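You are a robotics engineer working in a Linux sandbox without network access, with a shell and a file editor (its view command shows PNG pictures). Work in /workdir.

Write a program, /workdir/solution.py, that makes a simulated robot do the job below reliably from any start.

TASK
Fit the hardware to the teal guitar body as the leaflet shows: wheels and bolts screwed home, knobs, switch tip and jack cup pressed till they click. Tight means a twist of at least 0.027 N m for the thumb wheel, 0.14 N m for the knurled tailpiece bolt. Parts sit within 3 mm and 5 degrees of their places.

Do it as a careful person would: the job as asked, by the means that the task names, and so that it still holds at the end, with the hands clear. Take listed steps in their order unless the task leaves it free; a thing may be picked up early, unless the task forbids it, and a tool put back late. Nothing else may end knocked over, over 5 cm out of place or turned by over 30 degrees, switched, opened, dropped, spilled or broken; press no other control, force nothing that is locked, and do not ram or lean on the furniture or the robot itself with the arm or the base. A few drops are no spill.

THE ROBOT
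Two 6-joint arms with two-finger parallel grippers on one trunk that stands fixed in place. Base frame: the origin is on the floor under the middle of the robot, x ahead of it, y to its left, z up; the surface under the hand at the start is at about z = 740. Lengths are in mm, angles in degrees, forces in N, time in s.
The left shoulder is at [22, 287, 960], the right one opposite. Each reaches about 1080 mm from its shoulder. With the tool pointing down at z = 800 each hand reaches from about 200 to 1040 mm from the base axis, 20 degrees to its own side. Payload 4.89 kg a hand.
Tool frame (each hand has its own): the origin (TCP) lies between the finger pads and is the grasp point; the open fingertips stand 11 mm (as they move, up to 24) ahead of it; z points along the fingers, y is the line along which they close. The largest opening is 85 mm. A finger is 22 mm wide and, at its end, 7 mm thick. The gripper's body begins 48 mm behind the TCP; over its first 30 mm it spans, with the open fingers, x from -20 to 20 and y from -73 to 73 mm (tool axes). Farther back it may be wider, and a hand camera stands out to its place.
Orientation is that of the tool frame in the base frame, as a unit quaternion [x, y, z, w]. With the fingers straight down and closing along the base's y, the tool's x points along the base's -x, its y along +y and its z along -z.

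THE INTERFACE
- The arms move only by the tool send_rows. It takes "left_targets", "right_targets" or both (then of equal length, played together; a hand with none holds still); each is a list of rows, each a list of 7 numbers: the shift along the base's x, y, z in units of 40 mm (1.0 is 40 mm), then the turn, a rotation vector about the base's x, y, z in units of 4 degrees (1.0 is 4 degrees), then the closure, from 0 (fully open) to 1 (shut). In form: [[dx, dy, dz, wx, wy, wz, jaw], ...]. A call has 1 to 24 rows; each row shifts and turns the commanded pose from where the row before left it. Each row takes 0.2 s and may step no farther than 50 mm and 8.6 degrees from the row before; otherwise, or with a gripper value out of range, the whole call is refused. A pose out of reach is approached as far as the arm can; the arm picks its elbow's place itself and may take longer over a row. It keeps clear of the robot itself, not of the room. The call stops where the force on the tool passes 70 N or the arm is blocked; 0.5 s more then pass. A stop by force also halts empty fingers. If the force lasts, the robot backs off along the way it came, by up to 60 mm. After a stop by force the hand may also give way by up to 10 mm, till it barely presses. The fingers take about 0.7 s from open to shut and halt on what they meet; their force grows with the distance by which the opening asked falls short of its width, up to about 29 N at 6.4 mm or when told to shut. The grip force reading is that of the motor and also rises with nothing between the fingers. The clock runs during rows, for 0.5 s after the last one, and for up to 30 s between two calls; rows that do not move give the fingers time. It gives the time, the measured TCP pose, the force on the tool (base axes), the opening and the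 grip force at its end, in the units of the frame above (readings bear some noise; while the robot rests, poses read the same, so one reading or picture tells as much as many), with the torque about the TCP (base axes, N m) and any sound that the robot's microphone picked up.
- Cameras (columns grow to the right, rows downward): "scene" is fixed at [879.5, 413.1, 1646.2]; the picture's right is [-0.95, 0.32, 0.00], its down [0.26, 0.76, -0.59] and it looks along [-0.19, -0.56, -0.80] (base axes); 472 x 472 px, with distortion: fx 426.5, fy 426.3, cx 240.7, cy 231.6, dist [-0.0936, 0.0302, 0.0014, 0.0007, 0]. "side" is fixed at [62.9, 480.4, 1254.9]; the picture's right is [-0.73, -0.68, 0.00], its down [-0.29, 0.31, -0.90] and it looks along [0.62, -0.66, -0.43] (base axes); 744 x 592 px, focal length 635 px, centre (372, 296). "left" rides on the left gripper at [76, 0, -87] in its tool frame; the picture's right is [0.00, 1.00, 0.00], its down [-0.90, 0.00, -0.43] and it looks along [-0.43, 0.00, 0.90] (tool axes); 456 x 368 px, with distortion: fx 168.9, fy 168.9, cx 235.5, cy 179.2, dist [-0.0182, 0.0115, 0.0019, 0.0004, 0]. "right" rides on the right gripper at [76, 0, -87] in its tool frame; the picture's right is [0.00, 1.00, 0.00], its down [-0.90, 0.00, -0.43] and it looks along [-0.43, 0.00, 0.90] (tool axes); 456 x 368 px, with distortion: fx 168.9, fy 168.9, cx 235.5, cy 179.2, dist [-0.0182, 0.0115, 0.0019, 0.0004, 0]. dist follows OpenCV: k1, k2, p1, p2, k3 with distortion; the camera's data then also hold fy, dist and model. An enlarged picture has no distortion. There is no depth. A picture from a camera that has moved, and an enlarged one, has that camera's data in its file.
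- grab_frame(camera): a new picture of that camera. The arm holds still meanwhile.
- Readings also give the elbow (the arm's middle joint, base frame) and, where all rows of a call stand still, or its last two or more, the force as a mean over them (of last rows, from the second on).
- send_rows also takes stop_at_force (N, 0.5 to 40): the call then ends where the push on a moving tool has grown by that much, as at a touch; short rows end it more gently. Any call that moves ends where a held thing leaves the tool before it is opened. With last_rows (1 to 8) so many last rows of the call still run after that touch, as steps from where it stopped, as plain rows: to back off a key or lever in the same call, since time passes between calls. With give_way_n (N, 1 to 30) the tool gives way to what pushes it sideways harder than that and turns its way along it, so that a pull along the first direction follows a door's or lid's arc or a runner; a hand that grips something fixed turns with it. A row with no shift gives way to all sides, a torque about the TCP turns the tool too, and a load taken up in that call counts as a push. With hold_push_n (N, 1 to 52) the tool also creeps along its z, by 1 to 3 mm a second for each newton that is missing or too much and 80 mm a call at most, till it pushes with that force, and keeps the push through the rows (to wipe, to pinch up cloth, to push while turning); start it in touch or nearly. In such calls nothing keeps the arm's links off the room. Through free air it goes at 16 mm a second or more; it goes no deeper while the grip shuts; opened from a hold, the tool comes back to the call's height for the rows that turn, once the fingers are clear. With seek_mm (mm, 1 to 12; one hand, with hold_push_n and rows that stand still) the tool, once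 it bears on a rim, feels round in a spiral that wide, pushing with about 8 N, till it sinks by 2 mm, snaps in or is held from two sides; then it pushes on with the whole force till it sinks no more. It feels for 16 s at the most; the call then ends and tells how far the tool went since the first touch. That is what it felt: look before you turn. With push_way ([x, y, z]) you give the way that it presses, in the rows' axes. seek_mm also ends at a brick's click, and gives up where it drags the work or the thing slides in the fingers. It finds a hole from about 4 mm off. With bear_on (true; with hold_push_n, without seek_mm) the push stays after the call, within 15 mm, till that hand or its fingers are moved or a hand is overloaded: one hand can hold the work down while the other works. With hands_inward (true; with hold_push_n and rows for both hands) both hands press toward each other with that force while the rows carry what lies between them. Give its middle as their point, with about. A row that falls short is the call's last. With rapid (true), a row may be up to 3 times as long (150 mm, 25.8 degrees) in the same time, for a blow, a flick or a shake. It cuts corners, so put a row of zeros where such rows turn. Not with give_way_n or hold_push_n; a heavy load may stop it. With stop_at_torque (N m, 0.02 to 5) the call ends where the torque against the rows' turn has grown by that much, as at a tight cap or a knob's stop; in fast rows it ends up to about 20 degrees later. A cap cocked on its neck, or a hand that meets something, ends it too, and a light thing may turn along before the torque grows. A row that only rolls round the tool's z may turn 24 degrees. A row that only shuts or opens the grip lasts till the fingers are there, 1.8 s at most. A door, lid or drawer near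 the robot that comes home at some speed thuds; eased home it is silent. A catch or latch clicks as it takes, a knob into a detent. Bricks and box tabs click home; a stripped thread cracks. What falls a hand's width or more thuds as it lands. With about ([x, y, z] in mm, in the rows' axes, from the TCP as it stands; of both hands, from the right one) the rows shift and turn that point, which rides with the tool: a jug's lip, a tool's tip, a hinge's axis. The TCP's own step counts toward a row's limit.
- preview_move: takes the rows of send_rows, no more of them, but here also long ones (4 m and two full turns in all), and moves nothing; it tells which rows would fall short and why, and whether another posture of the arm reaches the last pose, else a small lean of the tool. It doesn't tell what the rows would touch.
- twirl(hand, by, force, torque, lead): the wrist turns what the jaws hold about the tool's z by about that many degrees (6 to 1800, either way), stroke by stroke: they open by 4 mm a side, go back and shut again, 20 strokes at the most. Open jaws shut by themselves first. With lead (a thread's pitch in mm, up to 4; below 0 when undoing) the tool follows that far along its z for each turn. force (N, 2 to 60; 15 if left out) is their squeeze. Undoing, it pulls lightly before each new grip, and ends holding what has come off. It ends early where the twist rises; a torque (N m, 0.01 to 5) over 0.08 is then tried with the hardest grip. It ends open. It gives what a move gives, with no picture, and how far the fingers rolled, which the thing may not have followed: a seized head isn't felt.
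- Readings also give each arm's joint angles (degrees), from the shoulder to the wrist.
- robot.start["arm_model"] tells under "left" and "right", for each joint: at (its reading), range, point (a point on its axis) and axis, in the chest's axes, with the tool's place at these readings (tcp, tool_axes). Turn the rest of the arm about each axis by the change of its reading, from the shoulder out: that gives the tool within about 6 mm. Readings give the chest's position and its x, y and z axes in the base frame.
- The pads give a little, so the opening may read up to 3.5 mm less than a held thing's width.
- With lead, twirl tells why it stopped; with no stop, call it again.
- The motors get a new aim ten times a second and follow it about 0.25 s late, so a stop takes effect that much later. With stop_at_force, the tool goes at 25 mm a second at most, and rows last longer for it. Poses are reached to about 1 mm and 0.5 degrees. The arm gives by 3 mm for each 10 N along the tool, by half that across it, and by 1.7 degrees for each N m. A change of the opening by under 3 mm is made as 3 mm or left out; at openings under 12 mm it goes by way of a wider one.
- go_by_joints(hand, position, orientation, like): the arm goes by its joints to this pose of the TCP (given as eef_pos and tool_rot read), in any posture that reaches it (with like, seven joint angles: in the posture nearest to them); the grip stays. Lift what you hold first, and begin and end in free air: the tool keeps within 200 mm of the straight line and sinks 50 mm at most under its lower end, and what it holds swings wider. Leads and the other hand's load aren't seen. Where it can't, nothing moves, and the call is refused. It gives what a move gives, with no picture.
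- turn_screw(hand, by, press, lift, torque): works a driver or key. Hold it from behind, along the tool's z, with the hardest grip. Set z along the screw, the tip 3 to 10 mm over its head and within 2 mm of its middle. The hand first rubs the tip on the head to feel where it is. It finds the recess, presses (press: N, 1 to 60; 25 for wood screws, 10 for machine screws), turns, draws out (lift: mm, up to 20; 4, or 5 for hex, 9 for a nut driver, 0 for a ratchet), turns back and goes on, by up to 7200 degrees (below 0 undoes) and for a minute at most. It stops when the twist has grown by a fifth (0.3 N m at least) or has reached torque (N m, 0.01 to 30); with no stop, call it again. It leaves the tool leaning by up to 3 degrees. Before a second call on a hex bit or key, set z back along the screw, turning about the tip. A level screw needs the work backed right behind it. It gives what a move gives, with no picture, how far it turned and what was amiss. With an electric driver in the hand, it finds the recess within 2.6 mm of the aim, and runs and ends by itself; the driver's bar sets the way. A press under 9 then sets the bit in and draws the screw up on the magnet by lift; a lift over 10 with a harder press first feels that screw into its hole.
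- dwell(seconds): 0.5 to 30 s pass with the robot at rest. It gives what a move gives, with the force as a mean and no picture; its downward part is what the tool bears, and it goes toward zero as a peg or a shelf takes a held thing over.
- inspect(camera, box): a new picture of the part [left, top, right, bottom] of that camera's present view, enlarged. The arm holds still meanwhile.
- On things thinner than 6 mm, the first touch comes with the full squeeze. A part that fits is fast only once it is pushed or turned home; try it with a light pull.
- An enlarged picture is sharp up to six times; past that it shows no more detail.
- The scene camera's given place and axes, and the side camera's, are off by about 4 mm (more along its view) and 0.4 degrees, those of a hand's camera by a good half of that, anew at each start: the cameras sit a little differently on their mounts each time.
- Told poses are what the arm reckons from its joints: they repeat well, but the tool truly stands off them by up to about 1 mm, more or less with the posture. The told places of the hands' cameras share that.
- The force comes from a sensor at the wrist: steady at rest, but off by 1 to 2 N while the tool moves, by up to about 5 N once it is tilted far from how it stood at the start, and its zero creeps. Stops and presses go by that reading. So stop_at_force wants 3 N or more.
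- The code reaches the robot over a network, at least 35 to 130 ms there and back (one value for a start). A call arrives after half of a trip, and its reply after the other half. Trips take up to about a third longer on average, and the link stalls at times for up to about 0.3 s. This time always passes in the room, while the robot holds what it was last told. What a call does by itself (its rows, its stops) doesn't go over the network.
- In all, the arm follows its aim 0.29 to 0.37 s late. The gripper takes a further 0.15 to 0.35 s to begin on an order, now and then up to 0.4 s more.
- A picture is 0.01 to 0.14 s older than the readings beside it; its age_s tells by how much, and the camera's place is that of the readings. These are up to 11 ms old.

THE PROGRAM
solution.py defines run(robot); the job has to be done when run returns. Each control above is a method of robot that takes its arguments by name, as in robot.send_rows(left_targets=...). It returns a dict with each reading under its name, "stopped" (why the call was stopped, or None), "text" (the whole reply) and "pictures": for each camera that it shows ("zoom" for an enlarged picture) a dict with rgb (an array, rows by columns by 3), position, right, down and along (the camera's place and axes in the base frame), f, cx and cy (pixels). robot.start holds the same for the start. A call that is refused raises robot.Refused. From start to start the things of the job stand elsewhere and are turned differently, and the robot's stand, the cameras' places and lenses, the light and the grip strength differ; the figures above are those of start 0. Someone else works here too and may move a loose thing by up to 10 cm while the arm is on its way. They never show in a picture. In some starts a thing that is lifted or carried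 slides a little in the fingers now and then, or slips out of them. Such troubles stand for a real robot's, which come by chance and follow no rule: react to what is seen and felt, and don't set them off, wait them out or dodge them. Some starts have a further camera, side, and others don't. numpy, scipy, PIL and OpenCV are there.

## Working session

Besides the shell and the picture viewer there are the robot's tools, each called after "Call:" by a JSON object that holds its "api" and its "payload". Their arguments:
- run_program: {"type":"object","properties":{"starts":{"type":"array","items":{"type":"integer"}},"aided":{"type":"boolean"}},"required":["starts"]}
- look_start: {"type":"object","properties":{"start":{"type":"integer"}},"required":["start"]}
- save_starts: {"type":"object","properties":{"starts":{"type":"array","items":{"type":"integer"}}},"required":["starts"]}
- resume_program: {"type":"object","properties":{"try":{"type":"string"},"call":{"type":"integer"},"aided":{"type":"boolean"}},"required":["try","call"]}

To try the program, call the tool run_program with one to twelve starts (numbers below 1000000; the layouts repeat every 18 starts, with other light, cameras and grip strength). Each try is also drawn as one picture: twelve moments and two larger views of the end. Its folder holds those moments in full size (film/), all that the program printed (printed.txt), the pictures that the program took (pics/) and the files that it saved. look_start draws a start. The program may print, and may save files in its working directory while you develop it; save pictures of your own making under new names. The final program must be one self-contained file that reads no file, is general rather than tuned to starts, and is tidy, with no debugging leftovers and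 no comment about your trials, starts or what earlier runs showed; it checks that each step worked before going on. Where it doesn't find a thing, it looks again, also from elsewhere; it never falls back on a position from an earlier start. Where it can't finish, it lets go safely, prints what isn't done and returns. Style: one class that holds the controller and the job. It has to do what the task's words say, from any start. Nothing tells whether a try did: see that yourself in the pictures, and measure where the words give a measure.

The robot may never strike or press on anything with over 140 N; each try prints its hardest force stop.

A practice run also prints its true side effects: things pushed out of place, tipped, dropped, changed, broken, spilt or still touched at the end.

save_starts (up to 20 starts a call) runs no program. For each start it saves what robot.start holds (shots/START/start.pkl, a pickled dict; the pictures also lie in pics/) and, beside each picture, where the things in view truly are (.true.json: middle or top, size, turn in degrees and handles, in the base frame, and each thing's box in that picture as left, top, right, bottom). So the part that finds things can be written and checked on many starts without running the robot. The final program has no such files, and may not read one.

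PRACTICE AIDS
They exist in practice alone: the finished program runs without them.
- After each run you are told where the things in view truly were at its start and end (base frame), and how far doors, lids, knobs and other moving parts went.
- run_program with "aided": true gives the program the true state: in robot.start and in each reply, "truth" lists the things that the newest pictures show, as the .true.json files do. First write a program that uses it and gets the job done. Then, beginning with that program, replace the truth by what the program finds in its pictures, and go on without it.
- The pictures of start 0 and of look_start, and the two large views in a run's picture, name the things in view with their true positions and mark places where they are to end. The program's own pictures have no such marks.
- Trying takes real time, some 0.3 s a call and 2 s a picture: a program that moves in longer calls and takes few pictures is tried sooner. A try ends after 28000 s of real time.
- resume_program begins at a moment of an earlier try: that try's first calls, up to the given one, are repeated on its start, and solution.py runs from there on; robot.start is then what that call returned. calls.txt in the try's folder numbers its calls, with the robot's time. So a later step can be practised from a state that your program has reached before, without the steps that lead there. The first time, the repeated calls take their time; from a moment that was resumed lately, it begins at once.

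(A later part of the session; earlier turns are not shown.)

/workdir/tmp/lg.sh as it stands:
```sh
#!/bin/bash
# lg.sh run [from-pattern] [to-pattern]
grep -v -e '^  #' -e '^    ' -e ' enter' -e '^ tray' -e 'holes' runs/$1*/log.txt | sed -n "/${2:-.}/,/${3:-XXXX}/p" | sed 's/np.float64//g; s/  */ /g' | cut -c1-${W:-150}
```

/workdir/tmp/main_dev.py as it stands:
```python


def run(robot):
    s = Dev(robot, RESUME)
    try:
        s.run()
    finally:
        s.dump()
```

Call:
{"api": "run_program", "payload": {"starts": [56,58,59,60,61,62,64,65], "aided": true}}

```text
start 56: the program ran to its end; ended at 1291 s after 723 calls; force stops 0; side effects: none; picture: runs/019_start56/film.png
truly, at the start (base frame, mm): cream pickup middle [970.0, -473.0, 754.0], turned 99.0 degrees; cream pickup middle [864.0, -493.0, 754.0], turned -79.0 degrees; six-saddle bridge middle [760.0, -510.0, 746.0], turned 178.0 degrees; tailpiece middle [655.0, -495.0, 746.0], turned 64.0 degrees; cream switch ring middle [732.0, 145.0, 765.0], turned -90.0 degrees; thumb wheel middle [780.0, 170.0, 766.0], turned -90.0 degrees; knurled tailpiece bolt middle [895.0, 170.0, 758.0], turned -90.0 degrees; orange ribbed knob middle [647.0, 216.0, 748.0], turned 86.0 degrees; black ribbed knob middle [583.0, 115.0, 748.0], turned 81.0 degrees; thumb wheel middle [780.0, 120.0, 766.0], turned -90.0 degrees; knurled tailpiece bolt middle [895.0, 120.0, 758.0], turned -90.0 degrees; orange ribbed knob middle [855.0, 228.0, 748.0], turned -128.0 degrees; black ribbed knob middle [566.0, -36.0, 748.0], turned 79.0 degrees; cream switch tip middle [731.0, 109.0, 761.0], turned -98.0 degrees; jack cup middle [835.0, 120.0, 759.0], turned -90.0 degrees; black lead middle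 [669.0, 316.0, 743.0]
truly, at the end (base frame, mm): cream pickup middle [760.0, -258.0, 783.0], turned -90.0 degrees; cream pickup middle [760.0, -162.0, 783.0], turned -90.0 degrees; six-saddle bridge middle [760.0, -120.0, 799.0], turned 90.0 degrees; tailpiece middle [760.0, -75.0, 791.0], turned 90.0 degrees; cream switch ring middle [843.0, -320.0, 786.0], turned -45.0 degrees; thumb wheel middle [797.0, -120.0, 790.0], turned -120.0 degrees; knurled tailpiece bolt middle [801.0, -74.0, 791.0], turned -107.0 degrees; orange ribbed knob middle [662.0, -140.0, 796.0], turned 85.0 degrees; black ribbed knob middle [648.0, -17.0, 796.0], turned 81.0 degrees; thumb wheel middle [723.0, -120.0, 790.0], turned -90.0 degrees; knurled tailpiece bolt middle [719.0, -74.0, 791.0], turned -108.0 degrees; orange ribbed knob middle [635.0, -95.0, 796.0], turned -130.0 degrees; black ribbed knob middle [675.0, -62.0, 796.0], turned 76.0 degrees; cream switch tip middle [731.0, 109.0, 761.0], turned -98.0 degrees; jack cup middle [715.0, 8.0, 781.0], turned -90.0 degrees; black plug middle [650.0, 409.0, 746.0], turned 129.0 degrees
T pickup the fingers did not close on it
T pickup it is no longer there
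T switch tip there is no way to take it
T switch tip there is no way to take it
T switch tip there is no way to take it
T switch tip there is no way to take it

start 58: the program ran to its end; ended at 1368 s after 878 calls; force stops 0; side effects: none; picture: runs/019_start58/film.png
truly, at the start (base frame, mm): cream pickup middle [929.0, -605.0, 754.0], turned 153.0 degrees; cream pickup middle [800.0, -593.0, 754.0], turned -7.0 degrees; six-saddle bridge middle [565.0, -589.0, 746.0], turned -120.0 degrees; tailpiece middle [680.0, -618.0, 746.0], turned -96.0 degrees; cream switch ring middle [682.0, 45.0, 765.0], turned -90.0 degrees; thumb wheel middle [730.0, 70.0, 766.0], turned -90.0 degrees; knurled tailpiece bolt middle [845.0, 70.0, 758.0], turned -90.0 degrees; orange ribbed knob middle [580.0, 122.0, 748.0], turned 134.0 degrees; black ribbed knob middle [571.0, 57.0, 748.0], turned -80.0 degrees; thumb wheel middle [730.0, 20.0, 766.0], turned -90.0 degrees; knurled tailpiece bolt middle [845.0, 20.0, 758.0], turned -90.0 degrees; orange ribbed knob middle [800.0, 136.0, 748.0], turned -98.0 degrees; black ribbed knob middle [748.0, 140.0, 748.0], turned 171.0 degrees; cream switch tip middle [670.0, 22.0, 761.0], turned -136.0 degrees; jack cup middle [785.0, 20.0, 759.0], turned -90.0 degrees; black lead middle [619.0, 216.0, 743.0]
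truly, at the end (base frame, mm): cream pickup middle [929.0, -605.0, 754.0], turned 153.0 degrees; cream pickup middle [763.0, -628.0, 754.0], turned -7.0 degrees; six-saddle bridge middle [710.0, -220.0, 799.0], turned -90.0 degrees; tailpiece middle [709.0, -175.0, 791.0], turned -90.0 degrees; cream switch ring middle [793.0, -421.0, 786.0], turned -120.0 degrees; thumb wheel middle [746.0, -221.0, 790.0], turned -90.0 degrees; knurled tailpiece bolt middle [750.0, -175.0, 791.0], turned -110.0 degrees; orange ribbed knob middle [612.0, -241.0, 796.0], turned 135.0 degrees; black ribbed knob middle [624.0, -163.0, 796.0], turned -77.0 degrees; thumb wheel middle [672.0, -221.0, 790.0], turned -90.0 degrees; knurled tailpiece bolt middle [668.0, -175.0, 791.0], turned -105.0 degrees; orange ribbed knob middle [584.0, -196.0, 796.0], turned -100.0 degrees; black ribbed knob middle [597.0, -118.0, 796.0], turned 168.0 degrees; cream switch tip middle [670.0, 22.0, 761.0], turned -136.0 degrees; jack cup middle [664.0, -93.0, 781.0], turned -90.0 degrees; black plug middle [600.0, 309.0, 746.0], turned 129.0 degrees
T pickup it is no longer there
T pickup there is no clear way
T pickup there is no clear way
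T pickup there is no clear way
T pickup there is no clear way
T pickup there is no clear way
T pickup there is no clear way
T pickup there is no clear way
T switch tip there is no way to take it
T switch tip there is no way to take it
T switch tip there is no way to take it
T switch tip there is no way to take it

start 59: the program ran to its end; ended at 724 s after 402 calls; force stops 0; side effects: bh stud1 is still touched; picture: runs/019_start59/film.png
truly, at the start (base frame, mm): cream pickup middle [811.0, -547.0, 754.0], turned 80.0 degrees; cream pickup middle [651.0, -548.0, 754.0], turned 24.0 degrees; six-saddle bridge middle [551.0, -530.0, 746.0], turned 94.0 degrees; tailpiece middle [479.0, -594.0, 746.0], turned -53.0 degrees; cream switch ring middle [582.0, 95.0, 765.0], turned -90.0 degrees; thumb wheel middle [630.0, 120.0, 766.0], turned -90.0 degrees; knurled tailpiece bolt middle [745.0, 120.0, 758.0], turned -90.0 degrees; orange ribbed knob middle [443.0, 159.0, 748.0], turned -6.0 degrees; black ribbed knob middle [515.0, 162.0, 748.0], turned -138.0 degrees; thumb wheel middle [630.0, 70.0, 766.0], turned -90.0 degrees; knurled tailpiece bolt middle [745.0, 70.0, 758.0], turned -90.0 degrees; orange ribbed knob middle [415.0, -99.0, 748.0], turned 130.0 degrees; black ribbed knob middle [453.0, 47.0, 748.0], turned -26.0 degrees; cream switch tip middle [597.0, 51.0, 761.0], turned -57.0 degrees; jack cup middle [685.0, 70.0, 759.0], turned -90.0 degrees; black lead middle [519.0, 266.0, 743.0]
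truly, at the end (base frame, mm): cream pickup middle [610.0, -308.0, 783.0], turned -90.0 degrees; cream pickup middle [610.0, -212.0, 783.0], turned 90.0 degrees; six-saddle bridge middle [610.0, -171.0, 799.0], turned 90.0 degrees; tailpiece middle [479.0, -594.0, 746.0], turned -53.0 degrees; cream switch ring middle [582.0, 95.0, 765.0], turned -90.0 degrees; thumb wheel middle [647.0, -170.0, 790.0], turned -89.0 degrees; knurled tailpiece bolt middle [745.0, 120.0, 758.0], turned -90.0 degrees; orange ribbed knob middle [443.0, 159.0, 748.0], turned -6.0 degrees; black ribbed knob middle [515.0, 162.0, 748.0], turned -138.0 degrees; thumb wheel middle [573.0, -170.0, 790.0], turned -89.0 degrees; knurled tailpiece bolt middle [400.0, -405.0, 968.0], turned -71.0 degrees; orange ribbed knob middle [415.0, -99.0, 748.0], turned 130.0 degrees; black ribbed knob middle [453.0, 47.0, 748.0], turned -26.0 degrees; cream switch tip middle [597.0, 51.0, 761.0], turned -57.0 degrees; jack cup middle [685.0, 70.0, 759.0], turned -90.0 degrees; black plug middle [500.0, 359.0, 746.0], turned 129.0 degrees
T pickup the arm was stopped (stopped in row 4 (right hand): the held thing lef
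T tailpiece there is no clear way
T tailpiece there is no clear way
T tailpiece there is no clear way
T tailpiece there is no clear way
T tailpiece bolt its site is not to be seen
T tailpiece bolt its site is not to be seen
T tailpiece bolt its site is not to be seen
T tailpiece bolt its site is not to be seen
Stopped at the tailpiece bolt: stuck. Not done: tailpiece bolt, tailpiece bolt, orange knob, orange knob, black knob, black knob, switch ring, switch tip, jack cup.

start 60: the program ran to its end; ended at 1116 s after 642 calls; force stops 0; side effects: bh ring is still touched; picture: runs/019_start60/film.png
truly, at the start (base frame, mm): cream pickup middle [903.0, -602.0, 754.0], turned -16.0 degrees; cream pickup middle [811.0, -571.0, 754.0], turned -132.0 degrees; six-saddle bridge middle [562.0, -598.0, 746.0], turned -162.0 degrees; tailpiece middle [658.0, -571.0, 746.0], turned 129.0 degrees; cream switch ring middle [682.0, 45.0, 765.0], turned -90.0 degrees; thumb wheel middle [730.0, 70.0, 766.0], turned -90.0 degrees; knurled tailpiece bolt middle [845.0, 70.0, 758.0], turned -90.0 degrees; orange ribbed knob middle [546.0, 133.0, 748.0], turned 135.0 degrees; black ribbed knob middle [609.0, 66.0, 748.0], turned -140.0 degrees; thumb wheel middle [726.0, 33.0, 762.0], turned -96.0 degrees; knurled tailpiece bolt middle [845.0, 20.0, 758.0], turned -90.0 degrees; orange ribbed knob middle [613.0, 130.0, 748.0], turned 52.0 degrees; black ribbed knob middle [611.0, 10.0, 748.0], turned -40.0 degrees; cream switch tip middle [801.0, 89.0, 762.0], turned 85.0 degrees; jack cup middle [785.0, 20.0, 759.0], turned -90.0 degrees; teal guitar body middle [710.0, -273.0, 775.0], turned -90.0 degrees
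truly, at the end (base frame, mm): cream pickup middle [710.0, -359.0, 783.0], turned 90.0 degrees; cream pickup middle [709.0, -262.0, 783.0], turned -90.0 degrees; six-saddle bridge middle [709.0, -221.0, 799.0], turned -90.0 degrees; tailpiece middle [709.0, -175.0, 791.0], turned 90.0 degrees; cream switch ring middle [400.0, -458.0, 982.0], turned -90.0 degrees; thumb wheel middle [746.0, -220.0, 790.0], turned -90.0 degrees; knurled tailpiece bolt middle [750.0, -174.0, 791.0], turned -106.0 degrees; orange ribbed knob middle [584.0, -196.0, 796.0], turned 135.0 degrees; black ribbed knob middle [597.0, -118.0, 796.0], turned -137.0 degrees; thumb wheel middle [672.0, -221.0, 790.0], turned -27.0 degrees; knurled tailpiece bolt middle [668.0, -175.0, 791.0], turned -106.0 degrees; orange ribbed knob middle [611.0, -241.0, 796.0], turned 50.0 degrees; black ribbed knob middle [624.0, -163.0, 796.0], turned -44.0 degrees; cream switch tip middle [801.0, 89.0, 762.0], turned 85.0 degrees; jack cup middle [785.0, 20.0, 759.0], turned -90.0 degrees; black plug middle [600.0, 309.0, 746.0], turned 129.0 degrees
T pickup the arm was stopped (stopped in row 6 (right hand): the held thing lef
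T thumb wheel the arm was stopped (stopped in row 4 (right hand): the held thing lef
T switch ring there is no place to set it down
T switch ring there is no place to set it down
T switch ring there is no place to set it down
T switch ring there is no place to set it down
Stopped at the switch ring: stuck. Not done: switch ring, switch tip, jack cup.

start 61: the program ran to its end; ended at 607 s after 349 calls; force stops 0; side effects: bh stud1 is still touched; picture: runs/019_start61/film.png
truly, at the start (base frame, mm): cream pickup middle [946.0, -520.0, 754.0], turned -149.0 degrees; cream pickup middle [781.0, -653.0, 754.0], turned 98.0 degrees; six-saddle bridge middle [556.0, -607.0, 746.0], turned 55.0 degrees; tailpiece middle [597.0, -698.0, 746.0], turned 117.0 degrees; cream switch ring middle [682.0, -5.0, 765.0], turned -90.0 degrees; thumb wheel middle [730.0, 20.0, 766.0], turned -90.0 degrees; knurled tailpiece bolt middle [845.0, 20.0, 758.0], turned -90.0 degrees; orange ribbed knob middle [516.0, -31.0, 748.0], turned -88.0 degrees; black ribbed knob middle [887.0, 71.0, 748.0], turned 117.0 degrees; thumb wheel middle [730.0, -30.0, 766.0], turned -90.0 degrees; knurled tailpiece bolt middle [845.0, -30.0, 758.0], turned -90.0 degrees; orange ribbed knob middle [545.0, 124.0, 748.0], turned -102.0 degrees; black ribbed knob middle [604.0, 49.0, 748.0], turned 150.0 degrees; cream switch tip middle [805.0, 18.0, 761.0], turned -112.0 degrees; jack cup middle [785.0, -30.0, 759.0], turned -90.0 degrees; black lead middle [619.0, 166.0, 743.0]
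truly, at the end (base frame, mm): cream pickup middle [710.0, -312.0, 783.0], turned -90.0 degrees; cream pickup middle [710.0, -408.0, 783.0], turned 91.0 degrees; six-saddle bridge middle [710.0, -270.0, 799.0], turned 90.0 degrees; tailpiece middle [597.0, -698.0, 746.0], turned 117.0 degrees; cream switch ring middle [682.0, -5.0, 765.0], turned -90.0 degrees; thumb wheel middle [747.0, -270.0, 790.0], turned -90.0 degrees; knurled tailpiece bolt middle [845.0, 20.0, 758.0], turned -90.0 degrees; orange ribbed knob middle [516.0, -31.0, 748.0], turned -88.0 degrees; black ribbed knob middle [887.0, 71.0, 748.0], turned 117.0 degrees; thumb wheel middle [673.0, -270.0, 790.0], turned -90.0 degrees; knurled tailpiece bolt middle [399.0, -479.0, 967.0], turned -89.0 degrees; orange ribbed knob middle [545.0, 124.0, 748.0], turned -102.0 degrees; black ribbed knob middle [604.0, 49.0, 748.0], turned 150.0 degrees; cream switch tip middle [805.0, 18.0, 761.0], turned -112.0 degrees; jack cup middle [785.0, -30.0, 759.0], turned -90.0 degrees; black plug middle [600.0, 259.0, 746.0], turned 129.0 degrees
T tailpiece there is no clear way
T tailpiece there is no clear way
T tailpiece there is no clear way
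T tailpiece there is no clear way
T tailpiece bolt its site is not to be seen
T tailpiece bolt its site is not to be seen
T tailpiece bolt its site is not to be seen
T tailpiece bolt its site is not to be seen
Stopped at the tailpiece bolt: stuck. Not done: tailpiece bolt, tailpiece bolt, orange knob, orange knob, black knob, black knob, switch ring, switch tip, jack cup.

start 62: the program ran to its end; ended at 1220 s after 697 calls; force stops 0; side effects: none; picture: runs/019_start62/film.png
truly, at the start (base frame, mm): cream pickup middle [782.0, -448.0, 754.0], turned -81.0 degrees; cream pickup middle [995.0, -433.0, 754.0], turned -114.0 degrees; six-saddle bridge middle [870.0, -505.0, 746.0], turned 102.0 degrees; tailpiece middle [638.0, -500.0, 746.0], turned -85.0 degrees; cream switch ring middle [732.0, 145.0, 765.0], turned -90.0 degrees; thumb wheel middle [780.0, 170.0, 766.0], turned -90.0 degrees; knurled tailpiece bolt middle [895.0, 170.0, 758.0], turned -90.0 degrees; orange ribbed knob middle [657.0, 150.0, 748.0], turned -109.0 degrees; black ribbed knob middle [816.0, 290.0, 748.0], turned -83.0 degrees; thumb wheel middle [780.0, 120.0, 766.0], turned -90.0 degrees; knurled tailpiece bolt middle [895.0, 120.0, 758.0], turned -90.0 degrees; orange ribbed knob middle [590.0, 113.0, 748.0], turned 109.0 degrees; black ribbed knob middle [907.0, 213.0, 748.0], turned 76.0 degrees; cream switch tip middle [761.0, 150.0, 761.0], turned -4.0 degrees; jack cup middle [835.0, 120.0, 759.0], turned -90.0 degrees; teal guitar body middle [760.0, -172.0, 775.0], turned -90.0 degrees
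truly, at the end (base frame, mm): cream pickup middle [759.0, -162.0, 783.0], turned -90.0 degrees; cream pickup middle [995.0, -433.0, 754.0], turned -114.0 degrees; six-saddle bridge middle [760.0, -120.0, 799.0], turned 90.0 degrees; tailpiece middle [759.0, -73.0, 791.0], turned -90.0 degrees; cream switch ring middle [843.0, -320.0, 786.0], turned -90.0 degrees; thumb wheel middle [796.0, -119.0, 790.0], turned -105.0 degrees; knurled tailpiece bolt middle [800.0, -73.0, 791.0], turned -110.0 degrees; orange ribbed knob middle [634.0, -95.0, 796.0], turned -107.0 degrees; black ribbed knob middle [647.0, -17.0, 796.0], turned -81.0 degrees; thumb wheel middle [722.0, -119.0, 790.0], turned -75.0 degrees; knurled tailpiece bolt middle [718.0, -74.0, 791.0], turned -108.0 degrees; orange ribbed knob middle [661.0, -140.0, 796.0], turned 106.0 degrees; black ribbed knob middle [674.0, -62.0, 796.0], turned 5.0 degrees; cream switch tip middle [761.0, 150.0, 761.0], turned -4.0 degrees; jack cup middle [714.0, 8.0, 781.0], turned -88.0 degrees; black plug middle [650.0, 409.0, 746.0], turned 129.0 degrees
T pickup the arm was stopped (stopped in row 4 (right hand): the held thing lef
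T orange knob it is no longer there
T switch tip there is no way to take it
T switch tip there is no way to take it
T switch tip there is no way to take it
T switch tip there is no way to take it

start 64: the program ran to its end; ended at 1273 s after 784 calls; force stops 0; side effects: none; picture: runs/019_start64/film.png
truly, at the start (base frame, mm): cream pickup middle [744.0, -493.0, 754.0], turned -126.0 degrees; cream pickup middle [850.0, -497.0, 754.0], turned 167.0 degrees; six-saddle bridge middle [590.0, -465.0, 746.0], turned 123.0 degrees; tailpiece middle [609.0, -539.0, 746.0], turned -79.0 degrees; cream switch ring middle [682.0, 145.0, 765.0], turned -90.0 degrees; thumb wheel middle [730.0, 170.0, 766.0], turned -90.0 degrees; knurled tailpiece bolt middle [845.0, 170.0, 758.0], turned -90.0 degrees; orange ribbed knob middle [610.0, 163.0, 748.0], turned -13.0 degrees; black ribbed knob middle [517.0, 28.0, 748.0], turned -92.0 degrees; thumb wheel middle [730.0, 120.0, 766.0], turned -90.0 degrees; knurled tailpiece bolt middle [845.0, 120.0, 758.0], turned -90.0 degrees; orange ribbed knob middle [595.0, 103.0, 748.0], turned -1.0 degrees; black ribbed knob middle [853.0, 233.0, 748.0], turned -18.0 degrees; cream switch tip middle [785.0, 170.0, 765.0], turned -90.0 degrees; jack cup middle [785.0, 120.0, 759.0], turned -90.0 degrees; black lead middle [719.0, 316.0, 743.0]
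truly, at the end (base frame, mm): cream pickup middle [710.0, -162.0, 783.0], turned -90.0 degrees; cream pickup middle [710.0, -258.0, 783.0], turned 90.0 degrees; six-saddle bridge middle [710.0, -120.0, 799.0], turned 90.0 degrees; tailpiece middle [709.0, -74.0, 791.0], turned -90.0 degrees; cream switch ring middle [793.0, -319.0, 786.0], turned -90.0 degrees; thumb wheel middle [747.0, -120.0, 790.0], turned -71.0 degrees; knurled tailpiece bolt middle [750.0, -74.0, 791.0], turned -110.0 degrees; orange ribbed knob middle [584.0, -95.0, 796.0], turned -15.0 degrees; black ribbed knob middle [624.0, -62.0, 796.0], turned -93.0 degrees; thumb wheel middle [673.0, -120.0, 790.0], turned -90.0 degrees; knurled tailpiece bolt middle [668.0, -74.0, 791.0], turned -106.0 degrees; orange ribbed knob middle [612.0, -140.0, 796.0], turned -2.0 degrees; black ribbed knob middle [597.0, -17.0, 796.0], turned -15.0 degrees; cream switch tip middle [776.0, -322.0, 793.0], turned -77.0 degrees; jack cup middle [664.0, 8.0, 781.0], turned -96.0 degrees; black plug middle [600.0, 409.0, 746.0], turned 129.0 degrees
T switch tip it is not on its site
T switch tip it is no longer there
T switch tip it is no longer there
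T switch tip it is nowhere to be seen

start 65: the program ran to its end; ended at 1248 s after 721 calls; force stops 0; side effects: none; picture: runs/019_start65/film.png
truly, at the start (base frame, mm): cream pickup middle [1018.0, -387.0, 754.0], turned 54.0 degrees; cream pickup middle [857.0, -501.0, 754.0], turned -61.0 degrees; six-saddle bridge middle [641.0, -476.0, 746.0], turned -122.0 degrees; tailpiece middle [768.0, -499.0, 746.0], turned -174.0 degrees; cream switch ring middle [732.0, 145.0, 765.0], turned -90.0 degrees; thumb wheel middle [780.0, 170.0, 766.0], turned -90.0 degrees; knurled tailpiece bolt middle [895.0, 170.0, 758.0], turned -90.0 degrees; orange ribbed knob middle [622.0, 266.0, 748.0], turned 154.0 degrees; black ribbed knob middle [564.0, -35.0, 748.0], turned -144.0 degrees; thumb wheel middle [792.0, 125.0, 763.0], turned -85.0 degrees; knurled tailpiece bolt middle [895.0, 120.0, 758.0], turned -90.0 degrees; orange ribbed knob middle [756.0, 82.0, 748.0], turned 162.0 degrees; black ribbed knob middle [634.0, 174.0, 748.0], turned -53.0 degrees; cream switch tip middle [853.0, 168.0, 761.0], turned -62.0 degrees; jack cup middle [835.0, 120.0, 759.0], turned -90.0 degrees; teal guitar body middle [760.0, -173.0, 775.0], turned -90.0 degrees
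truly, at the end (base frame, mm): cream pickup middle [760.0, -162.0, 783.0], turned 90.0 degrees; cream pickup middle [760.0, -258.0, 783.0], turned -90.0 degrees; six-saddle bridge middle [760.0, -120.0, 799.0], turned -90.0 degrees; tailpiece middle [760.0, -74.0, 791.0], turned 89.0 degrees; cream switch ring middle [843.0, -320.0, 786.0], turned -90.0 degrees; thumb wheel middle [797.0, -120.0, 790.0], turned -89.0 degrees; knurled tailpiece bolt middle [801.0, -74.0, 791.0], turned -109.0 degrees; orange ribbed knob middle [635.0, -95.0, 796.0], turned 156.0 degrees; black ribbed knob middle [675.0, -62.0, 796.0], turned -142.0 degrees; thumb wheel middle [723.0, -120.0, 790.0], turned -104.0 degrees; knurled tailpiece bolt middle [719.0, -74.0, 791.0], turned -131.0 degrees; orange ribbed knob middle [662.0, -140.0, 796.0], turned -105.0 degrees; black ribbed knob middle [648.0, -17.0, 796.0], turned -50.0 degrees; cream switch tip middle [853.0, 168.0, 761.0], turned -62.0 degrees; jack cup middle [715.0, 8.0, 781.0], turned -90.0 degrees; black plug middle [650.0, 409.0, 746.0], turned 129.0 degrees
T switch tip there is no way to take it
T switch tip there is no way to take it
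T switch tip there is no way to take it
T switch tip there is no way to take it
```

```bash
cd /workdir; tmp/lg.sh 019_start62 'step pickup' 'step thumb' | head -32; echo; tmp/lg.sh 019_start64 'step switch ring' | grep -v survey | head -42
```

```text
 === step pickup 0 call 52
 plan right [23.83 35. 0. ] [ 787.64 -445.68 779.55] 56.13 True
[15] sight pickup [1.03 0.09 0.41] 0.0 [(0.97)]
[16] hold pickup [-0.31 0.03 0.13] [ 0.42 -0.07 -0.35] 0.94
 plan right [-60.57 0. 0. ] [806.2 -12.95 822.4 ] 49.0 False
[17] sight pickup [-0.96 0.11 0.27] 0.0 [(0.99)]
[18] hold pickup [-0. -0.1 -0.19] [ 0.27 0.21 -0.06] 0.94
[19] site [ 0.11 -0.28 0.11] 0.02 0.94
 foot pickup -13.42
[20] on site pickup [ 0. -0.35 -16.01] -0.1 0.96
 === step pickup 0 call 79
 plan right [-24.43 -25. 0. ] [ 987.62 -429.98 779.77] 49.0 True
[21] sight pickup [ 0.02 -0.56 0.03] 0.0 [(0.95)]
 TROUBLE the arm was stopped (stopped in row 4 (right hand): the held thing left the tool; the commanded pose is now the measured one)
 === step pickup 1 call 86
[22] body [-0.27 0.28 0.51] -0.19 0.76 0.84
[23] on site pickup [ -3.41 -0.3 -19.77] -0.07 0.47
 === step thumb wheel 0 call 92

 === step switch ring 0 call 647
 plan right [0. 0. 0.] [681.81 145.31 784.8 ] 49.0 False
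[83] sight switch ring [-0. 0.22 0.34] 0.0 [(0.91)]
[84] hold switch ring [-0.13 0.14 -0.18] [ 0.7 -0.27 0. ] 0.83
[85] site [-0.22 -0.4 -0.03] 0.0 0.69
 foot switch ring 2.86
[86] on site switch ring [-0.74 0.3 0.64] 0.0 0.89
 === step switch tip 0 call 662
 plan right [ 0. -10. 0.] [781.84 170.55 788.41] 26.0 False
[87] sight switch tip [-0.13 0.16 -0.08] 0.0 [(0.54)]
[88] hold switch tip [ 0.7 0.11 -0.12] [0.14 1.18 0. ] 0.8
[89] site [-0.47 -0.2 0. ] 0.0 0.72
 foot switch tip 17.75
[90] on site switch tip [-2.75 -4.46 9.03] 0.0 0.3
 TROUBLE it is not on its site
 === step switch tip 1 call 677
[91] body [-0.82 -0.74 -0.1 ] 0.28 0.65 0.82
[92] on site switch tip [-2.8 -3.89 9.62] 0.0 0.28
 plan right [0. 0. 0.] [ 772.05 -323.11 815.9 ] 26.0 False
[94] sight switch tip [-1.6 0.48 -0.02] 0.0 [(0.34)]
 TROUBLE it is no longer there
 === step switch tip 2 call 689
[95] body [ 0.02 -0.19 0.13] 0.29 0.64 0.8
[96] on site switch tip [-2.53 -3.81 9.38] 0.0 0.3
 plan right [0. 0. 0.] [ 771.55 -322.72 815.92] 26.0 False
[98] sight switch tip [1.87 0.74 0.01] 0.0 [(0.33)]
 TROUBLE it is no longer there
 === step switch tip 3 call 701
[99] body [-0.08 0.42 0.08] 0.26 0.64 0.81
[100] on site switch tip [-2.81 -4.27 10.22] 0.0 0.28
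 TROUBLE it is nowhere to be seen
 === step jack cup 0 call 762
 plan left [0. 0. 0.] [784.68 120.41 784.04] 42.0 False
[112] sight jack cup [ 0.19 -0.07 0.37] 0.0 [(0.79)]
[113] hold jack cup [0.32 0.25 0.4 ] [ 0.24 -0.33 0. ] 0.83
[114] site [ 0.32 0.12 -0.14] 0.0 0.9
 foot jack cup -11.09
[115] on site jack cup [ 0.26 0.23 -13.4 ] 0.0 0.74
 press 18 1.3 False
 press 28 -0.1 True
[116] on site jack cup [ 0.45 -0.06 -14.71] 0.0 0.69
```

```bash
cd /workdir && grep -h -e '^ press' -e '^ tighten' -e '^ foot' -e '^ felt' runs/019_*/log.txt | awk '{k=$1; if($1=="press"){printf "P%s:%s:%s ",$2,$3,substr($4,1,1)} else if($1=="tighten"){printf "T%s ",$2} else {printf "%s:%s ",substr($(NF-1),1,4),$NF}} END{print ""}' | fold -w 220; grep -h heard runs/019_*/log.txt | sed 's/.*heard/heard/' | cut -c1-40 | sort | uniq -c
```

```text
pick:-13.26 pick:-13.17 whee:7.39 T0.12 whee:7.77 T0.12 brid:7.91 tail:-0.75 bolt:-1.31 T0.22 bolt:-1.24 T0.23 knob:7.24 P18:0.3:F P28:-0.7:T knob:7.14 P18:0.3:F P28:-0.8:T knob:7.23 P18:-0.5:T knob:12.78 knob:13.11 knob
:4.82 P18:-0.4:T ring:3.39 cup:-10.76 P18:1.1:F P28:-0.4:T whee:7.6 T0.22 whee:7.45 T0.27 brid:7.56 tail:-0.75 bolt:-1.18 T0.22 bolt:-1.28 T0.22 knob:7.03 P18:-0.4:T knob:7.4 P18:0.5:F P28:-0.4:T knob:12.37 knob:7.67 P18
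:-0.3:T knob:7.34 P18:0.6:F P28:-0.2:T ring:3.2 cup:-11.39 P18:0.8:F P28:-0.5:T pick:1.66 pick:-12.74 pick:-0.8 pick:-2.18 pick:-12.48 whee:7.96 T0.13 whee:7.83 T0.15 brid:8.23 pick:-12.97 pick:-13.4 whee:6.88 T0.19 whee
:7.08 T0.22 brid:7.39 tail:-0.76 bolt:-1.31 T0.22 bolt:-1.35 T0.23 knob:6.94 P18:-0.6:T knob:7.31 P18:-0.4:T knob:7.44 P18:-0.3:T knob:7.23 P18:-0.1:T pick:-13.2 pick:-12.29 whee:7.28 T0.19 whee:7.67 T0.18 brid:7.77 pick
:-13.42 whee:7.3 T0.24 whee:7.45 T0.2 brid:8.74 tail:-0.73 bolt:-1.01 T0.25 bolt:-1.6 T0.23 knob:6.88 P18:-0.2:F P28:-1.2:T knob:12.38 knob:7.88 P18:-0.2:F P28:-1.2:T knob:6.99 P18:-0.4:F P28:-1.0:T knob:7.19 P18:0.2:F P
28:-1.0:T ring:2.91 cup:-11.59 P18:0.8:F P28:-0.7:T pick:-1.18 pick:-13.72 pick:-13.57 whee:7.47 T0.18 whee:20.89 whee:7.95 T0.21 brid:7.89 tail:-0.63 bolt:-1.15 T0.19 bolt:-1.47 T0.13 T0.22 knob:7.29 P18:0.8:F P28:-0.4:
T knob:6.69 P18:-0.3:T knob:7.25 P18:-0.3:T knob:7.33 P18:-0.1:T ring:2.86 tip:17.75 cup:-11.09 P18:1.3:F P28:-0.1:T pick:-13.18 pick:-1.9 pick:-3.1 pick:-12.54 whee:7.2 T0.14 whee:7.56 T0.12 brid:7.93 tail:-0.93 bolt:-0
.91 T0.2 bolt:-1.37 T0.27 knob:12.55 knob:6.95 P18:0.5:F P28:-0.4:T knob:7.65 P18:0.7:F P28:-0.6:T knob:6.86 P18:0.8:F P28:-0.6:T knob:7.21 P18:0.4:F P28:-0.5:T ring:4.03 cup:-11.1 P18:1.1:F P28:-0.3:T 
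     19 heard: snap
      5 heard: snap | stopped in row 12 (leftF's
      5 heard: snap | stopped in row 12 (rightF'
```

```bash
cd /workdir; wc -l src/* tmp/dev.py tmp/main_dev.py; cat build.sh; cat src/10_geometry.py src/20_shapes.py
```

```text
  113 src/10_geometry.py
  104 src/20_shapes.py
  130 src/25_models.py
  160 src/30_vision.py
  137 src/35_finding.py
  253 src/40_motion.py
  151 src/45_survey.py
  214 src/50_handling.py
  179 src/60_job.py
   82 tmp/dev.py
    8 tmp/main_dev.py
 1531 total
#!/bin/bash
# usage: build.sh [snapshot]
(cat src/*.py tmp/dev.py; if [ -n "$1" ]; then echo "RESUME = '$1'"; else echo "RESUME = None"; fi; cat tmp/main_dev.py) > solution.py && python -c "import solution"
"""Fits the hardware to the teal guitar body in the leaflet's order.

Lengths are mm and angles degrees. A pose is a 4 x 4 matrix in the base frame.
"""
import itertools
from contextlib import suppress
from types import SimpleNamespace

import cv2
import numpy as np
from scipy.optimize import least_squares
from scipy.spatial import ConvexHull
from scipy.spatial.transform import Rotation

UP = np.array([0.0, 0.0, 1.0])
inv = np.linalg.inv
norm = np.linalg.norm


# ---------------------------------------------------------------- geometry

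def frame(place=(0, 0, 0), turn=(0, 0, 0)):
    """Pose from a place and a rotation vector."""
    pose = np.eye(4)
    pose[:3, :3] = cv2.Rodrigues(np.radians(np.asarray(turn, float)))[0]
    pose[:3, 3] = place
    return pose


def upright(place, yaw=0.0):
    return frame(place, (0, 0, yaw))


def tool_pose(place, yaw=0.0, tilt=0.0):
    """Fingers down, closing level; a positive tilt lifts the hand's camera."""
    return upright(place, yaw) @ frame(turn=(0, 180 + tilt, 0))


def tool_angles(pose):
    """Yaw, tilt and sideways lean of a tool pose."""
    return Rotation.from_matrix(pose[:3, :3] @ np.diag([-1.0, 1.0, -1.0])).as_euler("ZYX", degrees=True)


def shifted(pose, shift):
    return frame(shift) @ pose


def raised(pose, height):
    return shifted(pose, UP * height)


def swivelled(pose, point, yaw):
    """The pose turned about the upright through one of its points."""
    pivot = apply(pose, point)
    return upright(pivot, yaw) @ shifted(pose, -pivot)


def apply(pose, points):
    return np.asarray(points, float) @ pose[:3, :3].T + pose[:3, 3]


def turn_between(start, end):
    """Rotation vector, in base axes, that takes one pose's axes to another's."""
    return Rotation.from_matrix(end[:3, :3] @ start[:3, :3].T).as_rotvec(degrees=True)


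def heading(vector):
    return np.degrees(np.arctan2(vector[1], vector[0]))


def lean(pose):
    return np.degrees(np.arccos(np.clip(pose[2, 2], -1, 1)))


def wrap(angle, period=360):
    return (angle + period / 2) % period - period / 2


def unit(vectors):
    return vectors / np.maximum(norm(vectors, axis=-1, keepdims=True), 1e-9)


def arm_chain(model, angles):
    """Tool pose, joint points and joint axes, in the chest's axes, at these joint angles."""
    moved, points, axes = np.eye(4), [], []
    for point, axis, change in zip(model["point"], model["axis"], np.subtract(angles, model["at"])):
        points.append(apply(moved, point))
        axes.append(moved[:3, :3] @ axis)
        moved = moved @ frame(point, np.multiply(axis, change)) @ frame(np.negative(point))
    tool = frame(model["tcp"])
    tool[:3, :3] = np.transpose(model["tool_axes"])
    return moved @ tool, np.array(points), np.array(axes)


def arm_solve(model, target):
    """Joint angles and joint points for a tool pose in the chest's axes, or None."""
    angles = np.array(model["at"], float)
    low, high = np.transpose(model["range"])
    for _ in range(40):
        tool, points, axes = arm_chain(model, angles)
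        error = np.r_[target[:3, 3] - tool[:3, 3], np.radians(turn_between(tool, target)) * 200]
        if norm(error) < 0.5:
            return angles, points
        jacobian = np.c_[np.cross(axes, tool[:3, 3] - points), axes * 200].T
        step = np.degrees(np.linalg.solve(jacobian.T @ jacobian + 30 * np.eye(len(angles)), jacobian.T @ error))
        angles = np.clip(angles + step * min(1, 30 / abs(step).max()), low, high)
    return None


def facing(part, tool):
    """The part's pose, turned about its own axis so that the fingers close along its y."""
    across = part[:3, :3].T @ tool[:3, 1]
    return part @ upright((0, 0, 0), heading(across) - 90)


# ---------------------------------------------------------------- shapes

def outline(core, radius, spacing):
    """Points round a convex core (point, line or polygon) grown by a radius: (core points, normals)."""
    core = np.asarray(core, float)
    sides = np.roll(core, -1, axis=0) - core
    facing = np.arctan2(-sides[:, 0], sides[:, 1])
    bases, angles = [], []
    for k, corner in enumerate(core):
        sweep = (facing[k] - facing[k - 1]) % (2 * np.pi) or 2 * np.pi
        count = max(int(sweep * radius / spacing), int(sweep * 2.6)) if radius else 0
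        angles += list(facing[k - 1] + sweep * (np.arange(count) + 0.5) / max(count, 1))
        bases += [corner] * count
        count = int(norm(sides[k]) / spacing)
        angles += [facing[k]] * count
        bases += [corner + sides[k] * (i + 0.5) / count for i in range(count)]
    return np.array(bases), np.c_[np.cos(angles), np.sin(angles)]


def ring(core, radius, height, spacing):
    """Points and tangents of a level outline."""
    bases, normals = outline(core, radius, spacing)
    level = np.zeros(len(bases))
    return np.c_[bases + radius * normals, level + height], np.c_[-normals[:, 1], normals[:, 0], level]


def dot(x=0.0, y=0.0):
    return [(x, y)]


def box(half_x, half_y, x=0.0, y=0.0):
    return [(x + half_x, y + half_y), (x - half_x, y + half_y), (x - half_x, y - half_y), (x + half_x, y - half_y)]


def bar(half_length):
    return [(half_length, 0), (-half_length, 0)]


def hexagon(across, x=0.0, y=0.0):
    return [(x + across / 3 ** 0.5 * np.cos(a), y + across / 3 ** 0.5 * np.sin(a)) for a in np.arange(6) * np.pi / 3]


def hull(core, profile):
    """Half spaces of a convex solid."""
    around = np.exp(1j * np.arange(24) * np.pi / 12)
    points = [(x + r * a.real, y + r * a.imag, z) for x, y in core for r, z, *_ in profile for a in around]
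    return np.unique(ConvexHull(points).equations.round(4), axis=0)


def shape(solids, marks=(), spacing=0.7):
    """A thing's model.

    solids: (core, profile), a profile being (radius, height, is a crease) from the bottom up;
    marks: (core, radius, height) of holes and spots on its level faces.
    A ring that is no crease shows only where one of the two faces that meet in it is turned away.
    """
    rings = [(*ring(core, r, z, spacing), np.array([[0, 1], [0, -1]])) for core, r, z in marks]
    for core, profile in solids:
        faces = [(0, -1)] + [(z1 - z0, r0 - r1) for (r0, z0, _), (r1, z1, _) in zip(profile, profile[1:])] + [(0, 1)]
        for k, (r, z, crease) in enumerate(profile):
            rings.append((*ring(core, r, z, spacing), np.array([[0, 1], [0, -1]] if crease else faces[k:k + 2])))
    points, tangents = (np.vstack([entry[k] for entry in rings]) for k in (0, 1))
    slopes = np.concatenate([np.broadcast_to(faces, (len(found), 2, 2)) for found, _, faces in rings])
    normals = slopes[..., :1] * np.cross(tangents, UP)[:, None] + slopes[..., 1:] * UP
    return SimpleNamespace(solids=solids, spacing=spacing, hulls=[hull(*solid) for solid in solids],
                           points=points, tangents=tangents, normals=normals)


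def hidden(points, eye, planes, slack):
    """Which points a convex solid, shrunk by slack, hides from the eye."""
    at_point = points @ planes[:, :3].T + planes[:, 3] + slack
    change = eye @ planes[:, :3].T + planes[:, 3] + slack - at_point
    crossing = -at_point / np.where(abs(change) < 1e-9, 1e-9, change)
    enter = np.where(change <= -1e-9, crossing, 0).max(axis=1)
    leave = np.where(change > -1e-9, crossing, 1).min(axis=1)
    return enter < leave


def visible_edges(model, eye):
    """Points and tangents of the model's edges and contours as seen from the eye (its own frame)."""
    shows = np.einsum("nfk,nk->nf", model.normals, eye - model.points).prod(axis=1) < 0
    points, tangents = [model.points[shows]], [model.tangents[shows]]
    for core, profile in model.solids:
        for (r0, z0, _), (r1, z1, _) in zip(profile, profile[1:]):
            count = int(np.hypot(r1 - r0, z1 - z0) / model.spacing)
            if count < 2:
                continue
            for corner in np.asarray(core, float):
                to_eye = eye[:2] - corner
                cosine = (r0 + (r1 - r0) / (z1 - z0) * (eye[2] - z0)) / max(norm(to_eye), 1e-6)
                for side in (-1, 1) if abs(cosine) < 1 else ():
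                    angle = np.arctan2(to_eye[1], to_eye[0]) + side * np.arccos(cosine)
                    normal = np.array([np.cos(angle), np.sin(angle)])
                    if corner @ normal >= max(np.dot(core, normal)) - 1e-6:
                        low, high = np.r_[corner + r0 * normal, z0], np.r_[corner + r1 * normal, z1]
                        points.append(low + np.outer((np.arange(count) + 0.5) / count, high - low))
                        tangents.append(np.tile(unit(high - low), (count, 1)))
    points, tangents = np.vstack(points), np.vstack(tangents)
    seen = np.ones(len(points), bool)
    for planes in model.hulls:
        seen &= ~hidden(points, eye, planes, 0.05)
    return points[seen], tangents[seen]
```

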